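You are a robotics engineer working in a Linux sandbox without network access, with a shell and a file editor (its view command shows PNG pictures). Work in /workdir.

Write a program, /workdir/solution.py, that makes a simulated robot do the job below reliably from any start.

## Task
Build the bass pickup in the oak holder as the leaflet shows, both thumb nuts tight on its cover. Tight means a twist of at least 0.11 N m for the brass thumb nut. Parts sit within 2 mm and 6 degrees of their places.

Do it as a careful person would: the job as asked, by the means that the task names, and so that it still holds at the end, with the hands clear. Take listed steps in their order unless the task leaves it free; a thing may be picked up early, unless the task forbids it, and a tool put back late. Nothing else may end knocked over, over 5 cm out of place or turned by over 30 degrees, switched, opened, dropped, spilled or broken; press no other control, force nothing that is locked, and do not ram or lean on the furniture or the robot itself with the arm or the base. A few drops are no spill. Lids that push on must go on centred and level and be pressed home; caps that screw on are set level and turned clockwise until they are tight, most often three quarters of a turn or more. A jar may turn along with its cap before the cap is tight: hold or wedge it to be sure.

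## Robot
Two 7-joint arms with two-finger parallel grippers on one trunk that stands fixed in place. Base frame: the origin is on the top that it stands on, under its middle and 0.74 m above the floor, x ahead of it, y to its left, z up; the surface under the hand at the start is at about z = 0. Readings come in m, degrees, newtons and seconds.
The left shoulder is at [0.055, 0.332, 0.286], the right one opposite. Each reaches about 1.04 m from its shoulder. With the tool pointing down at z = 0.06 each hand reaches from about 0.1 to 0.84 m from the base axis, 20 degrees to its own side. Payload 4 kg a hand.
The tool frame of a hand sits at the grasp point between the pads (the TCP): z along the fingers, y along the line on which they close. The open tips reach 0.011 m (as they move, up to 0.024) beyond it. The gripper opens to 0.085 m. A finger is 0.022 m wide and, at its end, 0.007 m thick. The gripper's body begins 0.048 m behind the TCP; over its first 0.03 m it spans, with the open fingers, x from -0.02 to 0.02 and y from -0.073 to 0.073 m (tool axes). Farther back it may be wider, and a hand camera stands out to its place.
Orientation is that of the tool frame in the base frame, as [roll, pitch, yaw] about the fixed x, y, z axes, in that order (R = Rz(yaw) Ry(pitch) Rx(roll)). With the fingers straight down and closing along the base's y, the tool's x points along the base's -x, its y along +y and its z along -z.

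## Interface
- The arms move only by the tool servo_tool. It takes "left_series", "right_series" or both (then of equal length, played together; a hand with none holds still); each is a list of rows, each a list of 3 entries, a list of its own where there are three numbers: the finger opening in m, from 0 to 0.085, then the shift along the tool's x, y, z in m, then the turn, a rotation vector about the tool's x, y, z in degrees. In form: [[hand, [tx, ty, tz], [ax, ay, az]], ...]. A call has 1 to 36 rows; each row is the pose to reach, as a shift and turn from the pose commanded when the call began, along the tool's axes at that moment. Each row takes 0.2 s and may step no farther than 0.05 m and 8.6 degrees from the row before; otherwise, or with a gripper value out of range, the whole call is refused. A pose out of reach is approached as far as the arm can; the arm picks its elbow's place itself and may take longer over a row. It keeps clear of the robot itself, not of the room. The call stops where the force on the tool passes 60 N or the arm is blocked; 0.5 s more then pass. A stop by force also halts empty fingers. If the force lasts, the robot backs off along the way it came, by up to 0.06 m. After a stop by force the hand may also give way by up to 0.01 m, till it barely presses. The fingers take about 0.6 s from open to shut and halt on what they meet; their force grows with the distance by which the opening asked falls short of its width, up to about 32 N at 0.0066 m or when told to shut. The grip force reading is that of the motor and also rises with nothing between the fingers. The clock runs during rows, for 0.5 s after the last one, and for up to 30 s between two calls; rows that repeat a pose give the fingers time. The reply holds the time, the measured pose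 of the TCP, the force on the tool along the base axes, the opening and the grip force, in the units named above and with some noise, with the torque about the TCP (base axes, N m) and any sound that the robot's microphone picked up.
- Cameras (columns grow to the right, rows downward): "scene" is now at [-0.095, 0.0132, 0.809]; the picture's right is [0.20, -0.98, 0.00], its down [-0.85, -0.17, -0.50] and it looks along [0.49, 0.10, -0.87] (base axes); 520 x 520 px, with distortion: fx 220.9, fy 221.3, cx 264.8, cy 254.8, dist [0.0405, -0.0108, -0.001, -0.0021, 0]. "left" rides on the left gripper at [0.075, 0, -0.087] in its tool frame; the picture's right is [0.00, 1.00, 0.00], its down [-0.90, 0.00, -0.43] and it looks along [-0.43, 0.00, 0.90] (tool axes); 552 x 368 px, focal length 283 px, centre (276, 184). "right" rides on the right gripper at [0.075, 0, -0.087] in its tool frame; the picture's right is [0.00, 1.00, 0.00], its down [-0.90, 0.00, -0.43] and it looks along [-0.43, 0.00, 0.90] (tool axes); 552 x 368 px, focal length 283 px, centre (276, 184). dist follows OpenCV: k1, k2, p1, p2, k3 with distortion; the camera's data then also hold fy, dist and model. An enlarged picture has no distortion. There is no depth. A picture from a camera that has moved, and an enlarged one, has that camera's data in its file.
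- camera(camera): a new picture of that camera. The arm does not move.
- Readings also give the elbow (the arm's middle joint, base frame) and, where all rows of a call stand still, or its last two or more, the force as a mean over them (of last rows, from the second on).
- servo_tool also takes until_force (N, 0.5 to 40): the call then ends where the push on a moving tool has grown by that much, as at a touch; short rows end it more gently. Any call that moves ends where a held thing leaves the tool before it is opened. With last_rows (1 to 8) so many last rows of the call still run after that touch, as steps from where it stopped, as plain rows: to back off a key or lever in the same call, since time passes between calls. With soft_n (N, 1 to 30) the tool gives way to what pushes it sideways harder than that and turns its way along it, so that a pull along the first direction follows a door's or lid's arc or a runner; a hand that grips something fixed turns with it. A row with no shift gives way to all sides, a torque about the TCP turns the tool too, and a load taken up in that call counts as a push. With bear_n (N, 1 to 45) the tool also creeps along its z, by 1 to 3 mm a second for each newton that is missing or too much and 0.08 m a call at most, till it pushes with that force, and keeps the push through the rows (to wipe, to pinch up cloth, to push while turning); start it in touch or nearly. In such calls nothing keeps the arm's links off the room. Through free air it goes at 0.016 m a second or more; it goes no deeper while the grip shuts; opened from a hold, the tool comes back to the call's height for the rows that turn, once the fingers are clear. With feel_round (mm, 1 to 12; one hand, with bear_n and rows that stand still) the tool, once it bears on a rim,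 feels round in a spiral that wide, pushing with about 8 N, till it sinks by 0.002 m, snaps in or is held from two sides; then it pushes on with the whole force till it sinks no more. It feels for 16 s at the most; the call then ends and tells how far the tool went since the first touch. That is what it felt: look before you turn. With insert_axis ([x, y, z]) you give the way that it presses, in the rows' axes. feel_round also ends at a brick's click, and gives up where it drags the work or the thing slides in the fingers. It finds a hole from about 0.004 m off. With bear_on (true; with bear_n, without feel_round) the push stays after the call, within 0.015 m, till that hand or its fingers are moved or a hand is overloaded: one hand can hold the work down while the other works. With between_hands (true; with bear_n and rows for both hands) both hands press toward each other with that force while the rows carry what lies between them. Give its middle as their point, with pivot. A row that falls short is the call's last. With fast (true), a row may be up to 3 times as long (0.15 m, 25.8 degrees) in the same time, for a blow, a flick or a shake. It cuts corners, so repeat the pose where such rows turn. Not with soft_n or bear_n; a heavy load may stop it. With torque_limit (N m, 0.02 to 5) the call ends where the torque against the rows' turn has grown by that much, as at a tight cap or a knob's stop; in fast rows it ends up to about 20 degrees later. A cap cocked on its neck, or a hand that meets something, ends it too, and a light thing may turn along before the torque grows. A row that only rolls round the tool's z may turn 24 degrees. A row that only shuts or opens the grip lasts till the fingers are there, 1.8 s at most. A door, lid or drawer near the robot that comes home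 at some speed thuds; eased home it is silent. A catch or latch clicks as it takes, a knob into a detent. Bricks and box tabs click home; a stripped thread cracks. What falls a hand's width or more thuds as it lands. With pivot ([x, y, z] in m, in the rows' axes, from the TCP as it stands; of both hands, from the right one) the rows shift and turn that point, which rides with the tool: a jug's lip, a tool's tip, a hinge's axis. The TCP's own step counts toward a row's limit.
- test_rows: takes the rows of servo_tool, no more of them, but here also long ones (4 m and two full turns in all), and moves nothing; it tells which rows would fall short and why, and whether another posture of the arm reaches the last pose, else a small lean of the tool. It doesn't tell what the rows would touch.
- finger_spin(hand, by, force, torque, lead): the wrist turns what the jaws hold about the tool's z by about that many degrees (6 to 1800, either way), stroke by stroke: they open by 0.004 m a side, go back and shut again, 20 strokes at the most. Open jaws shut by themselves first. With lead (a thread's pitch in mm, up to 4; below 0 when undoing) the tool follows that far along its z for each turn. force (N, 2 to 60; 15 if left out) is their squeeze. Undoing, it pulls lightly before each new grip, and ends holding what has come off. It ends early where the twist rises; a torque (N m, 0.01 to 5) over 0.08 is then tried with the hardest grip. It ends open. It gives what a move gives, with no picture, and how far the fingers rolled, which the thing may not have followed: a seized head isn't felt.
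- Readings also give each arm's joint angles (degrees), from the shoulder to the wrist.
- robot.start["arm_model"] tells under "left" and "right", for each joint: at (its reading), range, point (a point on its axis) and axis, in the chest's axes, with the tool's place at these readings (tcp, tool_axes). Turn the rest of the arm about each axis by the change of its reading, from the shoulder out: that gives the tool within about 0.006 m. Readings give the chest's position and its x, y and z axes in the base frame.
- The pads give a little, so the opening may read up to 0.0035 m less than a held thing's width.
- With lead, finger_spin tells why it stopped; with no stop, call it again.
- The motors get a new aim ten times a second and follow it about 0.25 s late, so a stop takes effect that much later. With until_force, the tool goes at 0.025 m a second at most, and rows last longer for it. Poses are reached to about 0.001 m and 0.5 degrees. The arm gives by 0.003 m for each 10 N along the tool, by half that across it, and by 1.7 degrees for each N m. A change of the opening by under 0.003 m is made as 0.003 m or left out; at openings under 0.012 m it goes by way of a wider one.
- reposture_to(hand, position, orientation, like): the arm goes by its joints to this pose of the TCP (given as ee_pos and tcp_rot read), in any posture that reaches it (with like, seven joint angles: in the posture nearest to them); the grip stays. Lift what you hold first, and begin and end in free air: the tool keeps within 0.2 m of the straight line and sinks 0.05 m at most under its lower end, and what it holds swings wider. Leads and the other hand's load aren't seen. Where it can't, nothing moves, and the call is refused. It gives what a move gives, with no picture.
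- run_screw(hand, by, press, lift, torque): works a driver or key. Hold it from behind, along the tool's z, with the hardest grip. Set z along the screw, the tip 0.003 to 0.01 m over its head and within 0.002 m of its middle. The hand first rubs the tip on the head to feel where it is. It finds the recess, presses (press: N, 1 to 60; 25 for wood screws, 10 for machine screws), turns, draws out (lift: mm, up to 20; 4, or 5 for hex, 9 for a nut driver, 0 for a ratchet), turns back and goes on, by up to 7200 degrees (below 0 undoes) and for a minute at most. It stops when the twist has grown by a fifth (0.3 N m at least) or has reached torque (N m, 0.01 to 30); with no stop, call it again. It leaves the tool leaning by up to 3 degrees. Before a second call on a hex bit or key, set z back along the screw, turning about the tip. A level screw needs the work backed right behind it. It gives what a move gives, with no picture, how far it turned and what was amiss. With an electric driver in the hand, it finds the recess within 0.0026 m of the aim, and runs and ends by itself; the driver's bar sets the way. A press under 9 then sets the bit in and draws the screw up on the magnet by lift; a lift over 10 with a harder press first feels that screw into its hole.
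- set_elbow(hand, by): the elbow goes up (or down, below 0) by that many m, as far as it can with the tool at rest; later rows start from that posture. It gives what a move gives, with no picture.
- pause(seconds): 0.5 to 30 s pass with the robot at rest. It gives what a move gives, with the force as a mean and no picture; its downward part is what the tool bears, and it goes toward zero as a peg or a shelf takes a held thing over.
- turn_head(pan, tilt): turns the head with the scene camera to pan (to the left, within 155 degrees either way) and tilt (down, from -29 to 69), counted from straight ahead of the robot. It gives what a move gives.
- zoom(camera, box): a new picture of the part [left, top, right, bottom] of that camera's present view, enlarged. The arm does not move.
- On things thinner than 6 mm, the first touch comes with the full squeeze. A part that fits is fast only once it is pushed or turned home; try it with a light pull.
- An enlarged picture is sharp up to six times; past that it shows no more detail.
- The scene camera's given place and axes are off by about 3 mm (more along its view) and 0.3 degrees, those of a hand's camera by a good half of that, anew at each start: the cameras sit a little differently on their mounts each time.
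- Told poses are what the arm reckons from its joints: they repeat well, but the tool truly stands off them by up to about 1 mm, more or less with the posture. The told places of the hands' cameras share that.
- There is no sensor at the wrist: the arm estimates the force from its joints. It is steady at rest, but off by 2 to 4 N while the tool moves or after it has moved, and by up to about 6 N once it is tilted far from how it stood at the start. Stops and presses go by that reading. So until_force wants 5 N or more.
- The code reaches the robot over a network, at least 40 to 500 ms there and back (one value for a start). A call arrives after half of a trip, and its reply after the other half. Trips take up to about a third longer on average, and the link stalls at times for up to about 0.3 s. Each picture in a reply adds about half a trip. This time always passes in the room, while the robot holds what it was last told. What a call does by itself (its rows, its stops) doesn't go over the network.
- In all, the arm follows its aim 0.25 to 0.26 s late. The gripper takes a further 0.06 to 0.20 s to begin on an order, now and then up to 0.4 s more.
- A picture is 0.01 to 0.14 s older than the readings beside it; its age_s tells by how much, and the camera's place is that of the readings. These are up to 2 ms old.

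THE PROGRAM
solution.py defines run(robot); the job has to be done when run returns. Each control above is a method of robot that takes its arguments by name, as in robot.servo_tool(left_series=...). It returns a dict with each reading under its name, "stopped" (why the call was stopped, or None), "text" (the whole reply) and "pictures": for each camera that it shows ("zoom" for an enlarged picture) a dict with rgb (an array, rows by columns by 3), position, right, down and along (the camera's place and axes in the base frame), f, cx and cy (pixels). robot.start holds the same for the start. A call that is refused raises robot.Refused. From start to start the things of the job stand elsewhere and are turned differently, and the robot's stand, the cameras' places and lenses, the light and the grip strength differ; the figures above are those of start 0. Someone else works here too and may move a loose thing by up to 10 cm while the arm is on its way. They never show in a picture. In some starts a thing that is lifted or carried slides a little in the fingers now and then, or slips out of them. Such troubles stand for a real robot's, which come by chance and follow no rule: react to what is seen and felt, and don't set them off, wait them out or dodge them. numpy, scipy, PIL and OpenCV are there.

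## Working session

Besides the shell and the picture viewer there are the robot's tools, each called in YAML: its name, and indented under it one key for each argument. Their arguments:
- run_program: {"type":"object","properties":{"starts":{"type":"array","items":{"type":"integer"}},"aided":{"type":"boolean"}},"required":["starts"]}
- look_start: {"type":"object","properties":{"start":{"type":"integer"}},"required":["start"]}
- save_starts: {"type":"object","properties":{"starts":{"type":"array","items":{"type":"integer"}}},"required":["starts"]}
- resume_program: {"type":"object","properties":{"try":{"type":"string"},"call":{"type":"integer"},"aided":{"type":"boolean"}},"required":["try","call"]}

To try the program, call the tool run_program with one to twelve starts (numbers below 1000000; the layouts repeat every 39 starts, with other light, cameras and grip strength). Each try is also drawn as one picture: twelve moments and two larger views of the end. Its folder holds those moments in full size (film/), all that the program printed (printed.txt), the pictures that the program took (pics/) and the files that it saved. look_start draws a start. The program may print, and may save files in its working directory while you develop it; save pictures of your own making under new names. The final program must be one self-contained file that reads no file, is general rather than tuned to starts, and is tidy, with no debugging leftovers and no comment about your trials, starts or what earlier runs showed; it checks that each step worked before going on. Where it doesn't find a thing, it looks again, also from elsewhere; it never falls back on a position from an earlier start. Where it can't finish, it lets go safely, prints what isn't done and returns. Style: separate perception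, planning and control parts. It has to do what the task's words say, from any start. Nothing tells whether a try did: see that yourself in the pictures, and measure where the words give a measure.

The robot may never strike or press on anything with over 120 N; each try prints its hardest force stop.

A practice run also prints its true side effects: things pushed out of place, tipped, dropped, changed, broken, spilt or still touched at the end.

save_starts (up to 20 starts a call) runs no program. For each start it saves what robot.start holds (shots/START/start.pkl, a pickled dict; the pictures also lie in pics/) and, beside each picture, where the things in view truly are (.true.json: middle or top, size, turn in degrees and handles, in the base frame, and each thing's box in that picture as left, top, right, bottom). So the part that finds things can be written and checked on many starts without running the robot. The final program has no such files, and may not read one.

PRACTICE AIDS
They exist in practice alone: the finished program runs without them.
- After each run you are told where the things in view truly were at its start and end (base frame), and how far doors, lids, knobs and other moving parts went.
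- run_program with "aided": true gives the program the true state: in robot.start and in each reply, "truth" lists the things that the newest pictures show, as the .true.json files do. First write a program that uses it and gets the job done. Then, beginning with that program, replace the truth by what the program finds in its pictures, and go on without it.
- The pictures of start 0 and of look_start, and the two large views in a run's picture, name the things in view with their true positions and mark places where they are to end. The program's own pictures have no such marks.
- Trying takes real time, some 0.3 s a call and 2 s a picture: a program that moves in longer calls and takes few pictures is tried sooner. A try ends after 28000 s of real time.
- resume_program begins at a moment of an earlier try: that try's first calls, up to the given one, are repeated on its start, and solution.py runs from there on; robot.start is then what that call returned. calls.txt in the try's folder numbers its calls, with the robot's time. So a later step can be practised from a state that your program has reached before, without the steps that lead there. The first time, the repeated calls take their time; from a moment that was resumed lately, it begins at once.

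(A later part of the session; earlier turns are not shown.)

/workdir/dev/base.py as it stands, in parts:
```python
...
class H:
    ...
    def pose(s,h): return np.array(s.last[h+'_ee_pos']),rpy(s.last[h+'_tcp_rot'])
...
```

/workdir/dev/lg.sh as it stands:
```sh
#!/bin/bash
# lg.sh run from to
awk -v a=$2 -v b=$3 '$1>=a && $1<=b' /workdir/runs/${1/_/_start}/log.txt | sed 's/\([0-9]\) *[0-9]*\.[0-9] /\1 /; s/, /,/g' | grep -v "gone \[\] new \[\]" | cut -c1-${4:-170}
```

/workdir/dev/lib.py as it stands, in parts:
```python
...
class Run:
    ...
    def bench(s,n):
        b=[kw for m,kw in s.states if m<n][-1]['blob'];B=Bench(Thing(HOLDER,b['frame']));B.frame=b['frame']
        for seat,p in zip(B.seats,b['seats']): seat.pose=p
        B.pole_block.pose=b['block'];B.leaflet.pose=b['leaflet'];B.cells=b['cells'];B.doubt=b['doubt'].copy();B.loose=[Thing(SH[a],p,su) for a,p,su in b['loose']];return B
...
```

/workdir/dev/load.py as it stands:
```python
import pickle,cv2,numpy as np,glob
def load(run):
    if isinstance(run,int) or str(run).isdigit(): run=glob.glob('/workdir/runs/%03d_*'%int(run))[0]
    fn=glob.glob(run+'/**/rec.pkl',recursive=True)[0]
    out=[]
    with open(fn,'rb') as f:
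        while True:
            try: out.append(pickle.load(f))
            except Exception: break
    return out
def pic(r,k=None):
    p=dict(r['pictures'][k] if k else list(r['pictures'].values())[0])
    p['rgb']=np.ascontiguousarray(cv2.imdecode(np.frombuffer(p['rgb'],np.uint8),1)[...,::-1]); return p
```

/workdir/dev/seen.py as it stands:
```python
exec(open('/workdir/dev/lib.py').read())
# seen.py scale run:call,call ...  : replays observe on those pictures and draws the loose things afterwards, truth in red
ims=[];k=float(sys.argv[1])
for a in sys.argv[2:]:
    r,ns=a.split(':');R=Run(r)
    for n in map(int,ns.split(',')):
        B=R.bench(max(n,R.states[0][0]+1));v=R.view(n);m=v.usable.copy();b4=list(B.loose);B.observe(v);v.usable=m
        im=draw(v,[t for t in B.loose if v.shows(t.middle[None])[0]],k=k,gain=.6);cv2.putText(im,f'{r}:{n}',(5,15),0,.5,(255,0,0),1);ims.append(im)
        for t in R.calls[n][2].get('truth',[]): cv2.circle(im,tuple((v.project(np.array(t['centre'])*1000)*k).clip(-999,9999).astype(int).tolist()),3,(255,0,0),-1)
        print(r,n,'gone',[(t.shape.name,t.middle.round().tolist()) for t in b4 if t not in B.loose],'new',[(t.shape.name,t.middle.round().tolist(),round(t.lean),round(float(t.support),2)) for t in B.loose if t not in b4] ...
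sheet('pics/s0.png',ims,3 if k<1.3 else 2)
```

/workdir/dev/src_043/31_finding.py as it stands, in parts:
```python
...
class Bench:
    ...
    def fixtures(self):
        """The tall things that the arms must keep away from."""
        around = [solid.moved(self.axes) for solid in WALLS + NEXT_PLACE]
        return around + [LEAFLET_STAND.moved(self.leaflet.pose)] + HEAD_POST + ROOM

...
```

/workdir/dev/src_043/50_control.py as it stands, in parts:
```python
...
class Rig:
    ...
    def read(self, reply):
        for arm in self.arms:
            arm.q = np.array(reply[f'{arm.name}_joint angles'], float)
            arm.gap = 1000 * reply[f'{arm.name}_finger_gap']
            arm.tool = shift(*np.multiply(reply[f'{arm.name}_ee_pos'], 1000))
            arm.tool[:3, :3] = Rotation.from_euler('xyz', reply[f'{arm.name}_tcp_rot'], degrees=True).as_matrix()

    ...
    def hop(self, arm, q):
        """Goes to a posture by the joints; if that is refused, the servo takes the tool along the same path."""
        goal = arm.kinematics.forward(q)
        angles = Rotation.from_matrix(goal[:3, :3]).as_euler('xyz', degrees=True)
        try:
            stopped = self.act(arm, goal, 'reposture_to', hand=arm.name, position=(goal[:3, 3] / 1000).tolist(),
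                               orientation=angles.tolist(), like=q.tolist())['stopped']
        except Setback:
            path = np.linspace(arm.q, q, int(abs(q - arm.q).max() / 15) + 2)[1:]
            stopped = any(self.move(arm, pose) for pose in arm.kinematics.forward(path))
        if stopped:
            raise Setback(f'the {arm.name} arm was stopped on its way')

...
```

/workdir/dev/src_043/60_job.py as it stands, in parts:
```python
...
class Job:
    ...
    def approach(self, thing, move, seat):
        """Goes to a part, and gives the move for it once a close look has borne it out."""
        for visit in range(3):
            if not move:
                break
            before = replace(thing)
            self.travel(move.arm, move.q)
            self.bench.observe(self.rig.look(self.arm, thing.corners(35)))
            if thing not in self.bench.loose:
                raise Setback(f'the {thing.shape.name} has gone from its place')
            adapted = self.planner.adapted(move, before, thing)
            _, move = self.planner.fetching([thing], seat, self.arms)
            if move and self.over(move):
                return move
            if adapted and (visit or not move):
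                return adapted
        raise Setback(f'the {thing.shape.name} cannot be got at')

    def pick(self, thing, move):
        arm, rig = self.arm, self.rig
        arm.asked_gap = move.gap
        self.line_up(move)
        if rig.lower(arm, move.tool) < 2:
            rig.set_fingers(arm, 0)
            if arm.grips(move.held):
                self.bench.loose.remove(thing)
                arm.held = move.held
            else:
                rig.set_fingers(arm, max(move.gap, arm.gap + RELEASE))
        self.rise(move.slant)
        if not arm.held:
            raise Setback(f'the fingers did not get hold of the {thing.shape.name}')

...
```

run_program:
  starts: [91,92,93,94,96,97,98,100,101,102,103,104]

```text
start 91: the program ran to its end; ended at 1363 s after 495 calls; force stops 0; side effects: none; picture: runs/043_start91/film.png
truly, at the start (base frame, m): pickup base plate middle [0.41, -0.166, 0.019], turned 84.0 degrees; bar magnet middle [0.439, -0.01, 0.003], turned -121.0 degrees; wound coil middle [0.351, 0.265, 0.007], turned 87.0 degrees; bar magnet middle [0.32, -0.156, 0.003], turned 80.0 degrees; wound coil middle [0.452, 0.33, 0.007], turned 157.0 degrees; steel pole middle [0.381, 0.4, 0.01], turned 15.0 degrees; steel pole middle [0.435, 0.095, 0.01], turned 30.0 degrees; steel pole middle [0.162, 0.338, 0.01], turned -4.0 degrees; steel pole middle [0.422, 0.4, 0.01], turned 56.0 degrees; steel pole middle [0.386, -0.024, 0.01], turned -45.0 degrees; steel pole middle [0.475, 0.131, 0.01], turned -98.0 degrees; steel pole middle [0.198, 0.218, 0.01], turned -85.0 degrees; steel pole middle [0.121, 0.163, 0.01], turned 135.0 degrees; steel pole middle [0.433, 0.233, 0.01], turned -67.0 degrees; steel pole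 middle [0.208, 0.165, 0.01], turned 26.0 degrees; pickup cover middle [0.201, -0.182, 0.012], turned 103.0 degrees
truly, at the end (base frame, m): pickup base plate middle [0.334, 0.077, 0.035], turned 90.0 degrees; bar magnet middle [0.346, 0.077, 0.024], turned -90.0 degrees; wound coil middle [0.346, 0.077, 0.035], turned 90.0 degrees; wound coil middle [0.322, 0.077, 0.035], turned 90.0 degrees; steel pole middle [0.322, 0.095, 0.037], turned -10.0 degrees; steel pole middle [0.322, 0.113, 0.037], turned 146.0 degrees; steel pole middle [0.322, 0.077, 0.037], turned 30.0 degrees; steel pole middle [0.346, 0.059, 0.037], turned -80.0 degrees; steel pole middle [0.322, 0.041, 0.037], turned -120.0 degrees; steel pole middle [0.322, 0.059, 0.037], turned -12.0 degrees; steel pole middle [0.346, 0.095, 0.037], turned -78.0 degrees; steel pole middle [0.347, 0.113, 0.037], turned -80.0 degrees; pickup cover middle [0.335, 0.077, 0.033], turned 90.0 degrees; brass thumb nut middle [0.335, 0.141, 0.051], turned 128.0 degrees; brass thumb nut middle [0.333, 0.013, 0.051], turned -101.0 degrees
The pickup is built and both thumb nuts are tight.
setbacks: 1
real time 1353 cpu 131

start 92: the program ran to its end; ended at 1751 s after 601 calls; force stops 0; side effects: none; picture: runs/043_start92/film.png
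truly, at the start (base frame, m): pickup base plate middle [0.168, -0.116, 0.019], turned -85.0 degrees; bar magnet middle [0.286, -0.105, 0.003], turned -19.0 degrees; wound coil middle [0.439, 0.17, 0.007], turned -92.0 degrees; bar magnet middle [0.384, -0.202, 0.003], turned 30.0 degrees; wound coil middle [0.125, 0.098, 0.007], turned -106.0 degrees; steel pole middle [0.476, 0.211, 0.01], turned -107.0 degrees; steel pole middle [0.402, 0.189, 0.01], turned -31.0 degrees; steel pole middle [0.49, 0.071, 0.01], turned 68.0 degrees; steel pole middle [0.369, 0.275, 0.01], turned -50.0 degrees; steel pole middle [0.451, 0.345, 0.01], turned 60.0 degrees; steel pole middle [0.35, 0.24, 0.01], turned -140.0 degrees; pickup cover middle [0.427, -0.052, 0.012], turned 23.0 degrees; brass thumb nut middle [0.404, 0.079, 0.006], turned 128.0 degrees; brass thumb nut middle [0.255, 0.05, 0.006], turned 110.0 degrees; pickup leaflet middle [0.618, 0.077, 0.133], turned -90.0 degrees; pole block middle [0.259, 0.292, 0.006], turned -90.0 degrees
truly, at the end (base frame, m): pickup base plate middle [0.334, 0.076, 0.035], turned -90.0 degrees; wound coil middle [0.345, 0.077, 0.035], turned -90.0 degrees; wound coil middle [0.321, 0.077, 0.035], turned -90.0 degrees; steel pole middle [0.345, 0.095, 0.037], turned 168.0 degrees; steel pole middle [0.321, 0.059, 0.037], turned -79.0 degrees; steel pole middle [0.345, 0.077, 0.037], turned -34.0 degrees; steel pole middle [0.345, 0.113, 0.037], turned 25.0 degrees; steel pole middle [0.321, 0.077, 0.037], turned -56.0 degrees; steel pole middle [0.321, 0.095, 0.037], turned 131.0 degrees; steel pole middle [0.321, 0.113, 0.037], turned 102.0 degrees; steel pole middle [0.321, 0.041, 0.037], turned -146.0 degrees; pickup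 cover middle [0.334, 0.076, 0.033], turned 90.0 degrees; brass thumb nut middle [0.333, 0.012, 0.051], turned -54.0 degrees; brass thumb nut middle [0.334, 0.14, 0.051], turned 94.0 degrees
The pickup is built and both thumb nuts are tight.
setbacks: 13
real time 1758 cpu 232

start 93: the program ran to its end; ended at 1708 s after 566 calls; force stops 0; side effects: none; picture: runs/043_start93/film.png
truly, at the start (base frame, m): pickup base plate middle [0.279, -0.239, 0.019], turned -4.0 degrees; bar magnet middle [0.488, -0.262, 0.003], turned 171.0 degrees; wound coil middle [0.364, 0.32, 0.007], turned -96.0 degrees; bar magnet middle [0.446, -0.019, 0.003], turned 143.0 degrees; wound coil middle [0.446, 0.27, 0.007], turned 29.0 degrees; steel pole middle [0.181, 0.258, 0.01], turned 4.0 degrees; steel pole middle [0.223, 0.059, 0.01], turned 164.0 degrees; steel pole middle [0.394, 0.064, 0.01], turned 173.0 degrees; steel pole middle [0.243, 0.014, 0.01], turned 117.0 degrees; steel pole middle [0.457, 0.363, 0.01], turned 103.0 degrees; steel pole middle [0.397, 0.192, 0.01], turned -161.0 degrees; steel pole middle [0.219, 0.404, 0.01], turned -27.0 degrees; steel pole middle [0.48, 0.138, 0.01], turned -147.0 degrees; steel pole middle [0.465, 0.046, 0.01], turned -35.0 degrees; pickup cover middle [0.326, -0.121, 0.012], turned -167.0 degrees; brass thumb nut middle [0.182, 0.311, 0.006], turned -97.0 degrees
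truly, at the end (base frame, m): pickup base plate middle [0.334, 0.078, 0.035], turned 90.0 degrees; wound coil middle [0.347, 0.078, 0.035], turned -90.0 degrees; bar magnet middle [0.323, 0.077, 0.024], turned 90.0 degrees; wound coil middle [0.323, 0.078, 0.035], turned -90.0 degrees; steel pole middle [0.323, 0.096, 0.037], turned -101.0 degrees; steel pole middle [0.347, 0.078, 0.037], turned 174.0 degrees; steel pole middle [0.347, 0.042, 0.037], turned -109.0 degrees; steel pole middle [0.323, 0.06, 0.037], turned -123.0 degrees; steel pole middle [0.347, 0.06, 0.037], turned 124.0 degrees; steel pole middle [0.323, 0.078, 0.037], turned 79.0 degrees; steel pole middle [0.347, 0.096, 0.037], turned 169.0 degrees; steel pole middle [0.323, 0.114, 0.037], turned -11.0 degrees; steel pole middle [0.323, 0.042, 0.037], turned -168.0 degrees; steel pole middle [0.347, 0.114, 0.037], turned -55.0 degrees; pickup cover middle [0.335, 0.077, 0.033], turned -90.0 degrees; brass thumb nut middle [0.334, 0.142, 0.051], turned -74.0 degrees
The pickup is built and both thumb nuts are tight.
setbacks: 8
real time 1656 cpu 167

start 94: the program ran to its end; ended at 1424 s after 526 calls; force stops 0; side effects: none; picture: runs/043_start94/film.png
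truly, at the start (base frame, m): pickup base plate middle [0.145, -0.14, 0.019], turned -139.0 degrees; bar magnet middle [0.199, 0.136, 0.003], turned 19.0 degrees; wound coil middle [0.465, -0.051, 0.007], turned -64.0 degrees; bar magnet middle [0.395, 0.013, 0.003], turned -103.0 degrees; wound coil middle [0.448, 0.257, 0.007], turned -107.0 degrees; steel pole middle [0.274, 0.19, 0.01], turned 104.0 degrees; steel pole middle [0.399, 0.12, 0.01], turned -169.0 degrees; steel pole middle [0.324, 0.344, 0.01], turned 146.0 degrees; steel pole middle [0.354, 0.261, 0.01], turned 122.0 degrees; steel pole middle [0.418, 0.175, 0.01], turned 162.0 degrees; steel pole middle [0.376, 0.203, 0.01], turned 105.0 degrees; steel pole middle [0.495, 0.333, 0.01], turned 72.0 degrees; steel pole middle [0.252, 0.068, 0.01], turned -5.0 degrees; pickup cover middle [0.338, -0.147, 0.012], turned 92.0 degrees; brass thumb nut middle [0.368, 0.347, 0.006], turned 52.0 degrees; brass thumb nut middle [0.27, -0.065, 0.006], turned -29.0 degrees
truly, at the end (base frame, m): pickup base plate middle [0.334, 0.077, 0.035], turned -90.0 degrees; wound coil middle [0.322, 0.077, 0.035], turned -90.0 degrees; bar magnet middle [0.346, 0.076, 0.024], turned -90.0 degrees; wound coil middle [0.346, 0.076, 0.035], turned -90.0 degrees; steel pole middle [0.346, 0.076, 0.037], turned 123.0 degrees; steel pole middle [0.346, 0.04, 0.037], turned -104.0 degrees; steel pole middle [0.322, 0.058, 0.037], turned 124.0 degrees; steel pole middle [0.322, 0.112, 0.037], turned 33.0 degrees; steel pole middle [0.346, 0.094, 0.037], turned 123.0 degrees; steel pole middle [0.346, 0.112, 0.037], turned 78.0 degrees; steel pole middle [0.322, 0.076, 0.037], turned 56.0 degrees; steel pole middle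 [0.322, 0.094, 0.037], turned 78.0 degrees; pickup cover middle [0.335, 0.076, 0.033], turned 89.0 degrees; brass thumb nut middle [0.334, 0.141, 0.051], turned -58.0 degrees
The pickup is built and both thumb nuts are tight.
setbacks: 6
real time 1461 cpu 154

start 96: the program ran to its end; ended at 1802 s after 610 calls; force stops 0; side effects: none; picture: runs/043_start96/film.png
truly, at the start (base frame, m): pickup base plate middle [0.193, -0.054, 0.019], turned 60.0 degrees; bar magnet middle [0.399, 0.177, 0.003], turned -140.0 degrees; wound coil middle [0.079, 0.458, 0.007], turned -148.0 degrees; bar magnet middle [0.333, 0.067, 0.003], turned -101.0 degrees; wound coil middle [0.385, 0.306, 0.007], turned 167.0 degrees; steel pole middle [0.3, 0.406, 0.01], turned 32.0 degrees; steel pole middle [0.413, 0.419, 0.01], turned 157.0 degrees; steel pole middle [0.335, 0.366, 0.01], turned 12.0 degrees; pickup cover middle [0.415, -0.116, 0.012], turned -142.0 degrees; brass thumb nut middle [0.44, 0.061, 0.006], turned -44.0 degrees; brass thumb nut middle [0.162, 0.152, 0.006], turned 138.0 degrees; pickup leaflet middle [0.568, 0.177, 0.133], turned -90.0 degrees; pole block middle [0.209, 0.392, 0.006], turned -90.0 degrees; burnt valve middle [0.246, -0.251, 0.063], turned -105.0 degrees; output valve middle [0.192, -0.251, 0.063], turned -62.0 degrees; scrap tray middle [0.379, -0.281, 0.015], turned -90.0 degrees
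truly, at the end (base frame, m): pickup base plate middle [0.284, 0.177, 0.035], turned 90.0 degrees; bar magnet middle [0.296, 0.176, 0.024], turned -90.0 degrees; wound coil middle [0.272, 0.176, 0.035], turned -91.0 degrees; wound coil middle [0.296, 0.176, 0.035], turned 89.0 degrees; steel pole middle [0.296, 0.212, 0.037], turned 4.0 degrees; steel pole middle [0.296, 0.176, 0.037], turned 56.0 degrees; steel pole middle [0.297, 0.194, 0.037], turned -12.0 degrees; steel pole middle [0.272, 0.176, 0.037], turned -133.0 degrees; steel pole middle [0.272, 0.212, 0.037], turned 72.0 degrees; steel pole middle [0.273, 0.194, 0.037], turned -21.0 degrees; pickup cover middle [0.284, 0.176, 0.033], turned -91.0 degrees; brass thumb nut middle [0.283, 0.113, 0.051], turned -53.0 degrees; brass thumb nut middle [0.285, 0.241, 0.051], turned -8.0 degrees
The pickup is built and both thumb nuts are tight.
setbacks: 1
real time 1754 cpu 205

start 97: the program ran to its end; ended at 1626 s after 579 calls; force stops 1, the hardest at 60 N; side effects: none; picture: runs/043_start97/film.png
truly, at the start (base frame, m): pickup base plate middle [0.164, -0.17, 0.019], turned -151.0 degrees; bar magnet middle [0.416, 0.016, 0.003], turned -93.0 degrees; wound coil middle [0.388, 0.175, 0.007], turned 153.0 degrees; bar magnet middle [0.364, -0.11, 0.003], turned 121.0 degrees; wound coil middle [0.431, 0.393, 0.007], turned -35.0 degrees; steel pole middle [0.353, 0.413, 0.01], turned 157.0 degrees; steel pole middle [0.383, 0.113, 0.01], turned 29.0 degrees; steel pole middle [0.265, 0.234, 0.006], turned 87.0 degrees; steel pole middle [0.313, -0.001, 0.01], turned 6.0 degrees; steel pole middle [0.353, 0.088, 0.01], turned -31.0 degrees; steel pole middle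 [0.366, -0.017, 0.01], turned -146.0 degrees; pickup cover middle [0.289, -0.093, 0.012], turned -90.0 degrees; brass thumb nut middle [0.054, 0.059, 0.006], turned 138.0 degrees; brass thumb nut middle [0.127, 0.081, 0.006], turned -157.0 degrees; pickup leaflet middle [0.561, 0.11, 0.133], turned -93.0 degrees; pole block middle [0.209, 0.342, 0.006], turned -90.0 degrees
truly, at the end (base frame, m): pickup base plate middle [0.284, 0.128, 0.035], turned -90.0 degrees; bar magnet middle [0.296, 0.127, 0.024], turned -90.0 degrees; wound coil middle [0.296, 0.127, 0.035], turned 89.0 degrees; wound coil middle [0.272, 0.128, 0.035], turned -90.0 degrees; steel pole middle [0.273, 0.164, 0.037], turned -147.0 degrees; steel pole middle [0.272, 0.128, 0.037], turned 101.0 degrees; steel pole middle [0.296, 0.145, 0.037], turned 9.0 degrees; steel pole middle [0.296, 0.109, 0.037], turned 11.0 degrees; steel pole middle [0.272, 0.146, 0.037], turned -146.0 degrees; steel pole middle [0.296, 0.127, 0.037], turned 11.0 degrees; steel pole middle [0.296, 0.091, 0.037], turned -102.0 degrees; steel pole middle [0.297, 0.163, 0.037], turned -147.0 degrees; pickup cover middle [0.284, 0.127, 0.033], turned -91.0 degrees; brass thumb nut middle [0.284, 0.192, 0.051], turned 139.0 degrees
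The pickup is built and both thumb nuts are tight.
setbacks: 5
real time 1559 cpu 154

start 98: the program ran to its end; ended at 2383 s after 905 calls; force stops 0; side effects: none; picture: runs/043_start98/film.png
truly, at the start (base frame, m): pickup base plate middle [0.112, -0.082, 0.019], turned -180.0 degrees; bar magnet middle [0.185, 0.225, 0.003], turned -45.0 degrees; wound coil middle [0.047, 0.442, 0.007], turned 127.0 degrees; bar magnet middle [0.384, 0.059, 0.003], turned -49.0 degrees; wound coil middle [0.443, 0.513, 0.007], turned 38.0 degrees; steel pole middle [0.273, 0.535, 0.01], turned 89.0 degrees; steel pole middle [0.391, 0.298, 0.01], turned 85.0 degrees; steel pole middle [0.332, 0.524, 0.01], turned 1.0 degrees; steel pole middle [0.269, 0.058, 0.01], turned -103.0 degrees; steel pole middle [0.34, 0.377, 0.01], turned 6.0 degrees; steel pole middle [0.427, 0.354, 0.01], turned -162.0 degrees; steel pole middle [0.342, 0.277, 0.01], turned -35.0 degrees; pickup cover middle [0.274, -0.051, 0.012], turned 112.0 degrees; brass thumb nut middle [0.359, 0.334, 0.006], turned -159.0 degrees; brass thumb nut middle [0.189, 0.292, 0.006], turned 113.0 degrees; pickup leaflet middle [0.57, 0.225, 0.133], turned -90.0 degrees
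truly, at the end (base frame, m): pickup base plate middle [0.284, 0.227, 0.035], turned 90.0 degrees; wound coil middle [0.272, 0.228, 0.035], turned 90.0 degrees; wound coil middle [0.296, 0.228, 0.035], turned -90.0 degrees; steel pole middle [0.272, 0.21, 0.037], turned 55.0 degrees; steel pole middle [0.296, 0.21, 0.037], turned 56.0 degrees; steel pole middle [0.271, 0.192, 0.037], turned -33.0 degrees; steel pole middle [0.105, 0.496, 0.005], turned 135.0 degrees; steel pole middle [0.297, 0.264, 0.037], turned -13.0 degrees; steel pole middle [0.296, 0.246, 0.037], turned -124.0 degrees; steel pole middle [0.296, 0.192, 0.037], turned -125.0 degrees; pickup cover middle [0.274, -0.051, 0.012], turned 112.0 degrees; brass thumb nut middle [0.359, 0.334, 0.006], turned -159.0 degrees; brass thumb nut middle [0.189, 0.292, 0.006], turned 113.0 degrees
Giving up: the near pole 5 could not be put in: the pole cannot be got at.
Not done: near pole 5, cover, right thumb nut, left thumb nut.
setbacks: 11
real time 1812 cpu 455

start 100: the program ran to its end; ended at 1703 s after 573 calls; force stops 0; side effects: none; picture: runs/043_start100/film.png
truly, at the start (base frame, m): pickup base plate middle [0.141, -0.108, 0.019], turned 78.0 degrees; bar magnet middle [0.251, -0.024, 0.003], turned 108.0 degrees; wound coil middle [0.38, 0.297, 0.007], turned 89.0 degrees; bar magnet middle [0.466, 0.074, 0.003], turned 132.0 degrees; wound coil middle [0.208, 0.097, 0.007], turned -115.0 degrees; steel pole middle [0.322, 0.357, 0.01], turned -177.0 degrees; steel pole middle [0.264, 0.086, 0.01], turned -161.0 degrees; steel pole middle [0.442, 0.178, 0.01], turned 141.0 degrees; steel pole middle [0.474, 0.148, 0.01], turned -174.0 degrees; steel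 pole middle [0.382, 0.396, 0.01], turned 174.0 degrees; steel pole middle [0.403, 0.1, 0.01], turned -102.0 degrees; steel pole middle [0.445, 0.348, 0.01], turned -111.0 degrees; steel pole middle [0.418, 0.064, 0.01], turned 164.0 degrees; steel pole middle [0.266, 0.148, 0.01], turned -172.0 degrees; pickup cover middle [0.408, -0.221, 0.012], turned -6.0 degrees; brass thumb nut middle [0.426, 0.232, 0.006], turned -82.0 degrees
truly, at the end (base frame, m): pickup base plate middle [0.334, 0.077, 0.035], turned 90.0 degrees; wound coil middle [0.322, 0.077, 0.035], turned 90.0 degrees; bar magnet middle [0.322, 0.077, 0.024], turned 90.0 degrees; wound coil middle [0.346, 0.077, 0.035], turned -90.0 degrees; steel pole middle [0.322, 0.077, 0.037], turned -171.0 degrees; steel pole middle [0.322, 0.113, 0.037], turned 55.0 degrees; steel pole middle [0.346, 0.095, 0.037], turned 109.0 degrees; steel pole middle [0.346, 0.113, 0.037], turned -123.0 degrees; steel pole middle [0.322, 0.095, 0.037], turned 146.0 degrees; steel pole middle [0.322, 0.059, 0.037], turned 112.0 degrees; steel pole middle [0.346, 0.041, 0.037], turned -79.0 degrees; steel pole middle [0.322, 0.041, 0.037], turned -145.0 degrees; steel pole middle [0.346, 0.059, 0.037], turned 146.0 degrees; steel pole middle [0.346, 0.077, 0.037], turned -124.0 degrees; pickup cover middle [0.335, 0.076, 0.033], turned 90.0 degrees; brass thumb nut middle [0.334, 0.013, 0.051], turned 73.0 degrees
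The pickup is built and both thumb nuts are tight.
setbacks: 5
real time 1608 cpu 157

start 101: the program ran to its end; ended at 1324 s after 479 calls; force stops 0; side effects: none; picture: runs/043_start101/film.png
truly, at the start (base frame, m): pickup base plate middle [0.038, 0.183, 0.019], turned -166.0 degrees; bar magnet middle [0.285, 0.073, 0.003], turned -169.0 degrees; wound coil middle [0.224, 0.308, 0.007], turned -139.0 degrees; bar magnet middle [0.391, 0.114, 0.003], turned -79.0 degrees; wound coil middle [0.462, 0.207, 0.007], turned 76.0 degrees; steel pole middle [0.417, 0.239, 0.01], turned 83.0 degrees; steel pole middle [0.414, 0.342, 0.01], turned -94.0 degrees; steel pole middle [0.477, 0.553, 0.01], turned 133.0 degrees; steel pole middle [0.474, 0.511, 0.01], turned -177.0 degrees; steel pole middle [0.415, 0.39, 0.01], turned 51.0 degrees; steel pole middle [0.428, 0.602, 0.01], turned -65.0 degrees; steel pole middle [0.39, 0.546, 0.01], turned 123.0 degrees; pickup cover middle [0.51, -0.032, 0.012], turned 6.0 degrees; brass thumb nut middle [0.351, 0.497, 0.006], turned 167.0 degrees; burnt valve middle [0.296, -0.151, 0.063], turned -105.0 degrees; output valve middle [0.242, -0.151, 0.063], turned -62.0 degrees
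truly, at the end (base frame, m): pickup base plate middle [0.334, 0.277, 0.035], turned 90.0 degrees; wound coil middle [0.347, 0.277, 0.035], turned -90.0 degrees; bar magnet middle [0.346, 0.277, 0.024], turned -89.0 degrees; wound coil middle [0.323, 0.276, 0.035], turned 90.0 degrees; steel pole middle [0.347, 0.24, 0.037], turned 26.0 degrees; steel pole middle [0.347, 0.276, 0.037], turned -168.0 degrees; steel pole middle [0.323, 0.258, 0.037], turned 103.0 degrees; steel pole middle [0.323, 0.24, 0.037], turned 169.0 degrees; steel pole middle [0.323, 0.276, 0.037], turned -20.0 degrees; steel pole middle [0.347, 0.294, 0.037], turned 35.0 degrees; steel pole middle [0.323, 0.294, 0.037], turned -78.0 degrees; steel pole middle [0.346, 0.312, 0.037], turned 102.0 degrees; steel pole middle [0.323, 0.312, 0.037], turned -145.0 degrees; pickup cover middle [0.335, 0.276, 0.033], turned 90.0 degrees; brass thumb nut middle [0.334, 0.213, 0.051], turned -3.0 degrees; brass thumb nut middle [0.334, 0.341, 0.051], turned -1.0 degrees
The pickup is built and both thumb nuts are tight.
setbacks: 0
real time 1340 cpu 120

start 102: the program ran to its end; ended at 1415 s after 520 calls; force stops 0; side effects: none; picture: runs/043_start102/film.png
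truly, at the start (base frame, m): pickup base plate middle [0.211, -0.028, 0.019], turned -169.0 degrees; bar magnet middle [0.429, -0.175, 0.003], turned 149.0 degrees; wound coil middle [0.186, 0.207, 0.007], turned 14.0 degrees; bar magnet middle [0.172, 0.06, 0.003], turned -9.0 degrees; wound coil middle [0.398, 0.358, 0.007], turned 42.0 degrees; steel pole middle [0.158, 0.285, 0.01], turned 69.0 degrees; steel pole middle [0.263, 0.226, 0.01], turned -157.0 degrees; steel pole middle [0.255, 0.16, 0.01], turned 117.0 degrees; steel pole middle [0.265, 0.131, 0.01], turned 20.0 degrees; steel pole middle [0.239, 0.077, 0.01], turned 153.0 degrees; steel pole middle [0.455, 0.232, 0.01], turned -128.0 degrees; steel pole middle [0.336, 0.451, 0.01], turned -74.0 degrees; steel pole middle [0.395, -0.01, 0.01], turned 83.0 degrees; steel pole middle [0.436, 0.088, 0.01], turned 107.0 degrees; pickup cover middle [0.239, -0.147, 0.012], turned 2.0 degrees; brass thumb nut middle [0.385, 0.234, 0.006], turned 6.0 degrees
truly, at the end (base frame, m): pickup base plate middle [0.334, 0.127, 0.035], turned -90.0 degrees; wound coil middle [0.346, 0.127, 0.035], turned -89.0 degrees; bar magnet middle [0.346, 0.127, 0.024], turned -89.0 degrees; wound coil middle [0.322, 0.127, 0.035], turned -89.0 degrees; steel pole middle [0.322, 0.145, 0.037], turned 27.0 degrees; steel pole middle [0.322, 0.127, 0.037], turned 35.0 degrees; steel pole middle [0.323, 0.109, 0.037], turned -78.0 degrees; steel pole middle [0.347, 0.109, 0.037], turned 124.0 degrees; steel pole middle [0.347, 0.091, 0.037], turned -33.0 degrees; steel pole middle [0.346, 0.127, 0.037], turned -171.0 degrees; steel pole middle [0.323, 0.091, 0.037], turned -159.0 degrees; steel pole middle [0.322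, 0.163, 0.037], turned -90.0 degrees; steel pole middle [0.346, 0.163, 0.037], turned 102.0 degrees; steel pole middle [0.346, 0.145, 0.037], turned 97.0 degrees; pickup cover middle [0.334, 0.126, 0.033], turned 90.0 degrees; brass thumb nut middle [0.335, 0.063, 0.051], turned 164.0 degrees
The pickup is built and both thumb nuts are tight.
setbacks: 5
real time 1488 cpu 145

start 103: the program ran to its end; ended at 1485 s after 519 calls; force stops 0; side effects: none; picture: runs/043_start103/film.png
truly, at the start (base frame, m): pickup base plate middle [0.263, -0.105, 0.019], turned -87.0 degrees; bar magnet middle [0.217, 0.143, 0.003], turned 135.0 degrees; wound coil middle [0.453, 0.012, 0.007], turned -143.0 degrees; bar magnet middle [0.126, -0.116, 0.003], turned 91.0 degrees; wound coil middle [0.105, 0.219, 0.007], turned 116.0 degrees; steel pole middle [0.33, 0.222, 0.01], turned 108.0 degrees; steel pole middle [0.217, 0.07, 0.01], turned -101.0 degrees; steel pole middle [0.325, -0.028, 0.013], turned 135.0 degrees; steel pole middle [0.397, 0.246, 0.01], turned 136.0 degrees; steel pole middle [0.419, 0.365, 0.01], turned -37.0 degrees; steel pole middle [0.195, 0.407, 0.01], turned -3.0 degrees; steel pole middle [0.162, 0.307, 0.01], turned -94.0 degrees; steel pole middle [0.423, 0.109, 0.01], turned -10.0 degrees; pickup cover middle [0.417, -0.162, 0.012], turned 36.0 degrees; brass thumb nut middle [0.36, 0.245, 0.006], turned -97.0 degrees; brass thumb nut middle [0.447, 0.151, 0.006], turned -91.0 degrees
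truly, at the end (base frame, m): pickup base plate middle [0.334, 0.077, 0.035], turned -90.0 degrees; bar magnet middle [0.347, 0.077, 0.024], turned 90.0 degrees; wound coil middle [0.347, 0.077, 0.035], turned -90.0 degrees; wound coil middle [0.323, 0.077, 0.035], turned 90.0 degrees; steel pole middle [0.347, 0.077, 0.037], turned 102.0 degrees; steel pole middle [0.347, 0.06, 0.037], turned -146.0 degrees; steel pole middle [0.322, 0.113, 0.037], turned 135.0 degrees; steel pole middle [0.346, 0.113, 0.037], turned 101.0 degrees; steel pole middle [0.347, 0.096, 0.037], turned 125.0 degrees; steel pole middle [0.323, 0.06, 0.037], turned -78.0 degrees; steel pole middle [0.323, 0.095, 0.037], turned 38.0 degrees; steel pole middle [0.322, 0.078, 0.037], turned 169.0 degrees; steel pole middle [0.347, 0.042, 0.037], turned 59.0 degrees; pickup cover middle [0.335, 0.077, 0.033], turned 90.0 degrees; brass thumb nut middle [0.334, 0.141, 0.051], turned -103.0 degrees; brass thumb nut middle [0.335, 0.013, 0.051], turned -122.0 degrees
The pickup is built and both thumb nuts are tight.
setbacks: 5
real time 1499 cpu 139

start 104: the program ran to its end; ended at 1793 s after 661 calls; force stops 0; side effects: none; picture: runs/043_start104/film.png
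truly, at the start (base frame, m): pickup base plate middle [0.23, -0.014, 0.019], turned 85.0 degrees; bar magnet middle [0.196, 0.139, 0.003], turned 22.0 degrees; bar magnet middle [0.391, 0.4, 0.003], turned 144.0 degrees; wound coil middle [0.437, 0.202, 0.007], turned -158.0 degrees; steel pole middle [0.427, 0.5, 0.01], turned 90.0 degrees; steel pole middle [0.354, 0.148, 0.01], turned -17.0 degrees; steel pole middle [0.341, 0.457, 0.01], turned 46.0 degrees; steel pole middle [0.335, 0.538, 0.01], turned -56.0 degrees; steel pole middle [0.47, 0.391, 0.01], turned -42.0 degrees; steel pole middle [0.306, 0.595, 0.01], turned 7.0 degrees; steel pole middle [0.261, 0.331, 0.01], turned 15.0 degrees; pickup cover middle [0.35, 0.026, 0.012], turned -108.0 degrees; brass thumb nut middle [0.231, 0.278, 0.006], turned -83.0 degrees; burnt valve middle [0.296, -0.151, 0.063], turned -105.0 degrees; pole block middle [0.259, 0.492, 0.006], turned -90.0 degrees; output valve middle [0.242, -0.151, 0.063], turned -62.0 degrees
truly, at the end (base frame, m): pickup base plate middle [0.334, 0.276, 0.035], turned 90.0 degrees; bar magnet middle [0.346, 0.277, 0.024], turned -89.0 degrees; wound coil middle [0.323, 0.276, 0.035], turned -90.0 degrees; bar magnet middle [0.322, 0.276, 0.024], turned 91.0 degrees; wound coil middle [0.346, 0.277, 0.035], turned -89.0 degrees; steel pole middle [0.322, 0.312, 0.037], turned 84.0 degrees; steel pole middle [0.346, 0.295, 0.037], turned 58.0 degrees; steel pole middle [0.347, 0.241, 0.037], turned 81.0 degrees; steel pole middle [0.346, 0.277, 0.037], turned 35.0 degrees; steel pole middle [0.346, 0.313, 0.037], turned -123.0 degrees; steel pole middle [0.322, 0.294, 0.037], turned -34.0 degrees; steel pole middle [0.347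, 0.259, 0.037], turned -11.0 degrees; steel pole middle [0.322, 0.276, 0.037], turned -29.0 degrees; steel pole middle [0.323, 0.24, 0.037], turned 79.0 degrees; pickup cover middle [0.335, 0.276, 0.033], turned -90.0 degrees; brass thumb nut middle [0.335, 0.212, 0.051], turned 81.0 degrees
The pickup is built and both thumb nuts are tight.
setbacks: 6
real time 1666 cpu 165
```

```bash
cd /workdir && for s in 91 92 93 94 96 97 100 102 103 104; do echo -n "$s: "; grep SETBACK runs/043_start$s/log.txt | sed -E 's/^ *([0-9]+) +[0-9.]+ !! SETBACK /\1 /; s/the //g; s/has slipped out of fingers/slip/; s/arm was stopped on its way/stop/; s/fingers did not get hold of/nohold/; s/has gone from its place/gone/; s/(near|far) //; s/pole [0-9] //' | tr '\n' ';' | cut -c1-420; echo; done; echo; grep "fetching\|SETB\|drag\|setting" runs/043_start98/log.txt | awk '$1>300' | cut -c1-5,11-175 | sed 's/, /,/g' | uniq -f3 | head -60
```

```text
91: 226 pole gone;

92: 75 magnet left stop;75 magnet magnet slip;92 magnet nohold magnet;106 magnet nohold magnet;114 magnet magnet gone;122 magnet magnet gone;140 magnet magnet gone;322 pole gone;385 left stop;385 pole slip;395 left stop;396 pole slip;457 no pole is to be found;

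93: 52 magnet left stop;52 magnet magnet slip;79 magnet magnet gone;102 magnet magnet slip;132 coil nohold coil;345 pole gone;428 right thumb nut right stop;428 right thumb nut thumb nut slip;

94: 74 magnet nohold magnet;87 magnet right stop;87 magnet magnet slip;114 coil coil slip;279 pole slip;324 pole slip;

96: 168 coil coil cannot be got at;

97: 69 magnet left stop;69 magnet magnet slip;82 magnet magnet slip;119 magnet magnet slip;479 left thumb nut thumb nut slip;

100: 56 base plate nohold base plate;155 left stop;155 pole slip;338 pole cannot be got at;385 pole slip;

102: 48 magnet magnet slip;58 magnet magnet slip;125 coil coil slip;279 right stop;279 pole slip;

103: 184 right stop;184 pole slip;310 right stop;310 pole slip;346 pole gone;

104: 316 pole slip;396 pole gone;422 left stop;423 pole slip;447 pole slip;457 pole gone;


 302  !! SETBACK near pole 3 the pole has gone from its place
 306  fetching [pole@[148.1,235.2,4.6] h45 up0.00 s0.89,Move(left [159.4,246.5,24.2] tilt52 yaw-135 gap25 c7.1)]
 312  fetching [pole@[148.7,235.8,4.6] h45 up0.00 s0.87,Move(left [160.1,247.1,24.2] tilt52 yaw-135 gap25 c4.7)]
 316  setting_down Move(left [242.7,66.4,26.2] tilt-38 yaw0 gap21 c3.6)
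 322  fetching [pole@[222.8,66.8,9.5] h0 up1.00 s1.00,Move(left [226.5,64.7,32.9] tilt-10 yaw-30 gap25 c8.5)]
 324  fetching [pole@[222.9,67.2,9.5] h-0 up1.00 s1.02,Move(left [226.5,65.1,32.9] tilt-10 yaw-30 gap25 c8.1)]
 339  fetching [pole@[152.9,420.4,9.5] h0 up1.00 s0.75,Move(left [165.0,420.4,30.0] tilt-30 yaw0 gap25 c9.5)]
 341  fetching [pole@[152.6,422.0,9.5] h-0 up1.00 s1.00,Move(left [164.7,422.0,30.0] tilt-30 yaw-0 gap25 c8.9)]
 345  setting_down Move(left [233.6,72.4,30.0] tilt-30 yaw30 gap21 c2.1)
 351  fetching [pole@[223.1,66.7,9.5] h30 up1.00 s1.00,Move(left [227.2,67.7,32.9] tilt-10 yaw15 gap25 c9.6)]
 353  fetching [pole@[222.8,66.7,9.5] h-0 up1.00 s0.82,Move(left [227.0,66.7,32.8] tilt-10 yaw-0 gap25 c8.8)]
 355  fetching [pole@[223.0,66.9,9.5] h-0 up1.00 s0.89,Move(left [227.1,65.8,32.8] tilt-10 yaw-15 gap25 c8.6)]
 370  fetching [pole@[124.5,512.1,4.6] h54 up0.00 s0.76,Move(left [134.7,509.4,33.6] tilt48 yaw165 gap0 c9.2 stroke [-18. -30.])]
 374  fetching [pole@[125.4,514.3,4.6] h54 up0.00 s0.87,Move(left [135.6,511.5,33.6] tilt48 yaw165 gap0 c7.6 stroke [-18. -30.])]
 378  drag [pole@[108.0,483.9,4.6] h54 up0.00 s0.87,Move(left [135.6,511.5,33.6] tilt48 yaw165 gap0 c7.6 stroke [-18. -30.])] -> None
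 382  fetching [pole@[120.6,514.2,4.6] h54 up0.00 s0.88,Move(left [130.8,511.5,33.6] tilt48 yaw165 gap0 c8.0 stroke [-18. -30.])]
 384  fetching [pole@[121.0,513.7,4.6] h54 up0.00 s0.85,Move(left [131.2,510.9,33.6] tilt48 yaw165 gap0 c7.7 stroke [-18. -30.])]
 388  drag [pole@[103.5,483.1,4.6] h54 up0.00 s0.85,Move(left [131.2,510.9,33.6] tilt48 yaw165 gap0 c7.7 stroke [-18. -30.])] -> None
 392  fetching [None,None]
 392  !! SETBACK near pole 5 the pole cannot be got at
 393  fetching [None,None]
 393  !! SETBACK near pole 5 the pole cannot be got at
 394  fetching [None,None]
 394  !! SETBACK near pole 5 the pole cannot be got at
 403  fetching [None,None]
 403  !! SETBACK near pole 5 the pole cannot be got at
 410  fetching [None,None]
 410  !! SETBACK near pole 5 the pole cannot be got at
 417  fetching [None,None]
 417  !! SETBACK near pole 5 the pole cannot be got at
 430  fetching [None,None]
 430  !! SETBACK near pole 5 the pole cannot be got at
 443  fetching [None,None]
 443  !! SETBACK near pole 5 the pole cannot be got at
 458  fetching [None,None]
 458  !! SETBACK near pole 5 the pole cannot be got at
 468  fetching [pole@[111.0,502.8,4.6] h57 up0.00 s0.75,Move(left [121.2,500.1,33.6] tilt48 yaw165 gap0 c8.9 stroke [-18. -30.])]
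 472  fetching [None,None]
 476  drag [pole@[94.8,473.8,4.6] h51 up0.00 s0.87,Move(left [122.8,501.2,33.6] tilt48 yaw165 gap0 c8.9 stroke [-18. -30.])] -> None
 480  fetching [pole@[107.4,487.9,4.6] h24 up0.00 s0.86,Move(left [117.9,487.9,33.6] tilt48 yaw-180 gap0 c6.1 stroke [33. 12.])]
 482  fetching [pole@[107.5,487.2,4.6] h27 up0.00 s0.84,Move(left [118.0,487.2,33.6] tilt48 yaw-180 gap0 c5.9 stroke [33. 12.])]
 486  drag [pole@[140.9,499.0,4.6] h27 up0.00 s0.84,Move(left [118.0,487.2,33.6] tilt48 yaw-180 gap0 c5.9 stroke [33. 12.])] -> None
 490  fetching [pole@[106.6,487.2,4.6] h24 up0.00 s0.88,Move(left [117.2,487.2,33.6] tilt48 yaw-180 gap0 c6.0 stroke [33. 12.])]
 492  fetching [pole@[106.5,487.2,4.6] h24 up0.00 s0.87,Move(left [117.0,487.2,33.6] tilt48 yaw-180 gap0 c5.9 stroke [33. 12.])]
 496  drag [pole@[140.3,499.0,4.6] h24 up0.00 s0.87,Move(left [117.0,487.2,33.6] tilt48 yaw-180 gap0 c5.9 stroke [33. 12.])] -> None
 500  fetching [pole@[105.0,486.1,4.6] h24 up0.00 s0.89,Move(left [115.6,486.1,33.6] tilt48 yaw-180 gap0 c6.1 stroke [33. 12.])]
 502  fetching [pole@[105.0,486.0,4.6] h24 up0.00 s0.86,Move(left [115.5,486.0,33.6] tilt48 yaw-180 gap0 c5.9 stroke [33. 12.])]
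 506  drag [pole@[138.6,498.1,4.6] h24 up0.00 s0.86,Move(left [115.5,486.0,33.6] tilt48 yaw-180 gap0 c5.9 stroke [33. 12.])] -> None
 515  fetching [pole@[104.1,483.6,4.6] h27 up0.00 s0.85,Move(left [114.6,483.6,33.6] tilt48 yaw-180 gap0 c7.2 stroke [33. 12.])]
 520  fetching [pole@[104.6,484.0,4.6] h27 up0.00 s0.86,Move(left [115.1,484.0,33.6] tilt48 yaw-180 gap0 c6.0 stroke [33. 12.])]
 524  drag [pole@[138.0,495.2,4.6] h27 up0.00 s0.86,Move(left [115.1,484.0,33.6] tilt48 yaw-180 gap0 c6.0 stroke [33. 12.])] -> None
 533  fetching [pole@[105.3,480.6,4.6] h36 up0.00 s0.84,Move(left [115.8,480.6,33.6] tilt48 yaw-180 gap0 c8.2 stroke [33. 12.])]
 537  fetching [pole@[105.9,479.8,4.6] h36 up0.00 s0.87,Move(left [116.4,479.8,33.6] tilt48 yaw-180 gap0 c6.0 stroke [33. 12.])]
 541  drag [pole@[138.8,491.8,4.6] h36 up0.00 s0.87,Move(left [116.4,479.8,33.6] tilt48 yaw-180 gap0 c6.0 stroke [33. 12.])] -> None
 549  fetching [pole@[108.1,477.6,4.6] h48 up0.00 s0.83,Move(left [118.7,477.6,33.6] tilt48 yaw-180 gap0 c6.6 stroke [27. 22.])]
 551  fetching [pole@[108.9,477.6,4.6] h48 up0.00 s0.85,Move(left [119.5,477.6,33.6] tilt48 yaw-180 gap0 c6.0 stroke [27. 22.])]
 555  drag [pole@[135.4,500.1,4.6] h48 up0.00 s0.85,Move(left [119.5,477.6,33.6] tilt48 yaw-180 gap0 c6.0 stroke [27. 22.])] -> None
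 566  fetching [pole@[109.6,478.5,4.6] h48 up0.00 s0.71,Move(left [114.4,478.5,35.4] tilt-35 yaw0 gap0 c7.7 stroke [27. 22.])]
 571  fetching [pole@[109.1,478.4,4.6] h45 up0.00 s0.88,Move(left [113.9,478.4,35.4] tilt-35 yaw0 gap0 c6.4 stroke [27. 22.])]
 575  drag [pole@[135.5,501.1,4.6] h45 up0.00 s0.88,Move(left [113.9,478.4,35.4] tilt-35 yaw0 gap0 c6.4 stroke [27. 22.])] -> None
```

```bash
cd /workdir && export OMP_NUM_THREADS=1 OPENBLAS_NUM_THREADS=1 && grep -n "pole@\[1[0-3][0-9]\.[0-9], \(49\|5[0-2]\)" runs/043_start98/log.txt | head -2 | cut -c1-50; grep "lower" runs/043_start98/log.txt | awk '$1>370 && $1<530' | cut -c1-5,11-70 | tr '\n' ';'; echo; python3 - <<'EOF'
exec(open('/workdir/dev/lib.py').read())
R=Run('043_98');B=R.bench(370);print(B.frame[:3,3],B.pole_block.middle,[s.pose[1,3]-s.half[1] for s in B.fixtures[:1]])
for n in (376,377,378,484,485,486):
    nm,kw,r=R.calls[n];print(n,np.round(np.array(r['left_ee_pos'])*1000,1),np.round(r['left_force'],1),(r['stopped'] or '')[:30])
R=Run('043_97')
for n,(nm,kw,r) in R.calls.items():
    if r.get('stopped') and '60' in r['stopped']: print('97:',n,nm,r['stopped'][:200],np.round(r['left_force']),np.round(r['right_force']))
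EOF
python3 dev/seen.py 0.8 043_98:374,482 2>&1 | tail -1
```

```text
286: 302 125.4 observe gone ['pole@[130.0, 463.0, 
351: 370 142.4 fetching [pole@[124.5, 512.1, 4.6] 
 376  lower 3.7 err [0.4 0.4] z 33.3; 386  lower 3.7 err [-0.2  0.5] z 33.3; 474  lower 3.5 err [-0.2  0.1] z 33.1; 484  lower 3.4 err [0.2 0.1] z 33.0; 494  lower 3.5 err [-0.3 -0.2] z 33.1; 504  lower 3.9 err [-0.2  0.3] z 33.5; 522  lower 3.6 err [-0.  -0.1] z 33.2;
[283.8 228.9   0.5] [208.3 442.8   6. ] [np.float64(590.8521449721488)]
376 [136.  511.9  33.3] [ 1.7 -0.7  3.7] stopped in row 23 (left hand):
377 [136.  511.7  33.2] [ 1.6 -0.5  8.9] 
378 [118.2 481.2  30.8] [ 1.4 -0.5  1.7] 
484 [118.2 487.3  33. ] [ 0.6 -0.6  3.2] stopped in row 23 (left hand):
485 [118.3 487.2  32.8] [ 0.8 -0.4  7.3] 
486 [151.4 499.   31.1] [ 1.3 -1.   1.5] 
97: 310 servo_tool stopped in row 5 (right hand): the force on the tool passed its limit at 60 N (the readings are from after the stop); the commanded pose is now the measured one [0. 4. 0.] [1. 0. 0.]
043_98 482 gone [] new []
```

View /workdir/pics/s0.png

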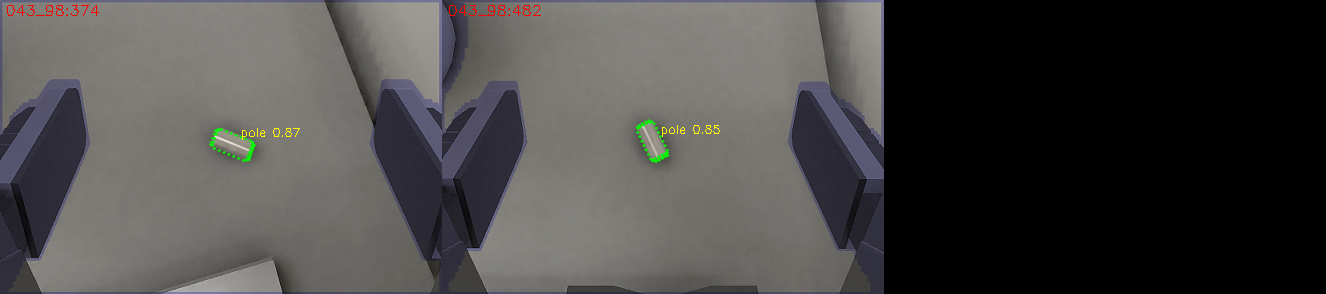

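```bash
cd /workdir && export OMP_NUM_THREADS=1 OPENBLAS_NUM_THREADS=1 && dev/lg.sh 043_98 292 303 220 | grep -v "register\|remeasure\|held\|attempt\|inspect"; echo; dev/lg.sh 043_97 296 325 160 | grep -v "register\|remeasure\|attempt"; python3 - <<'EOF'
exec(open('/workdir/dev/lib.py').read())
R=Run('043_97')
for n in range(306,312):
    nm,kw,r=R.calls[n]
    if 'right_ee_pos' in r: print(n,nm,np.round(np.array(r['right_ee_pos'])*1000,1),np.round(r['right_tcp_rot']),'gap %.1f'%(1000*r['right_finger_gap']),np.round(r['right_force']),len(kw.get('right_series',[])),kw.get('until_force'),np.round(np.array(kw['right_series'][-1][1])*1000,1) if 'right_series' in kw else '')
EOF
```

```text
 292 lower 0.6 err [ 0.5 -0.1] z 67.2
 292 insert near pole 2 True
 296 fetching [pole@[130.0,463.0,9.5] h-0 up1.00 s0.82,Move(right [141.5,451.6,27.0] tilt42 yaw135 gap25 c13.6)]
 302 observe gone ['pole@[130.0,463.0,9.5] h-0 up1.00 s0.82'] new ['pole@[189.2,441.5,20.9] h0 up0.97 s0.76','pole@[124.4,512.9,4.6] h54 up0.00 s0.86','pole@[223.3,470.0,20.9] h-2 up0.91 s0.71']
 302 !! SETBACK near pole 3 the pole has gone from its place

 297 lower 0.3 err [0.5 0. ] z 66.6
 297 insert near pole 3 True
 301 inspect True [-0.0,0.3,-0.9,-0.2,-0.0,0.0] s1.06
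 301 fetching [pole@[264.6,234.8,4.6] h9 up0.00 s0.89,Move(right [264.6,234.8,33.4] tilt0 yaw75 gap0 c1.1 stroke [54. 45.])]
 306 fetching [pole@[264.7,232.3,4.6] h-0 up0.00 s0.39,Move(right [264.7,232.3,33.4] tilt0 yaw75 gap0 c0.0 stroke [35. 61.])]
 308 lower 6.8 err [-0.3  2.1] z 36.2
 310 drag [pole@[268.5,244.8,4.6] h-0 up0.00 s0.39,Move(right [264.7,232.3,33.4] tilt0 yaw75 gap0 c0.0 stroke [35. 61.])] -> None
 314 look_at [[282.2,262.6,4.6],210] -> view
 314 fetching [pole@[265.6,244.8,4.6] h9 up0.00 s0.55,Move(right [257.7,243.5,27.3] tilt0 yaw9 gap18 c10.1)]
 316 fetching [pole@[265.1,244.2,4.6] h12 up0.00 s0.75,Move(right [257.3,242.5,27.3] tilt0 yaw12 gap18 c11.8)]
 318 lower 0.1 err [-0.  -0.2] z 27.4
 320 bring [near pole 4] -> None
 320 setting_down Move(right [177.1,163.0,27.3] tilt-0 yaw30 gap21 c1.1)
 322 lower 1.3 err [-0.2  0.1] z 26.6
 325 fetching [pole@[183.8,166.8,4.6] h-150 up-0.00 s1.00,Move(right [195.7,173.7,26.5] tilt-38 yaw30 gap25 c1.3)]
307 servo_tool [264.7 232.   96.4] [180.  -0.  75.] gap 0.0 [ 0.  0. -1.] 1 None [-2.5  0.8  0. ]
308 servo_tool [264.4 234.4  36.2] [180.  -1.  75.] gap 0.0 [ 0. -1.  7.] 23 8 [ 0.  -0.  66.7]
309 servo_tool [264.2 236.   36. ] [180.  -1.  75.] gap 0.0 [ 0. -1. 10.] 1 None [-0. -0.  2.]
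310 servo_tool [268.5 244.8  33.4] [180.  -0.  75.] gap 0.0 [1. 0. 0.] 18 30 [67.5 18.4  0.7]
311 servo_tool [269.1 244.9  96.2] [180.  -0.  75.] gap 0.0 [0. 1. 1.] 7 None [  0.1   0.  -62.7]
```

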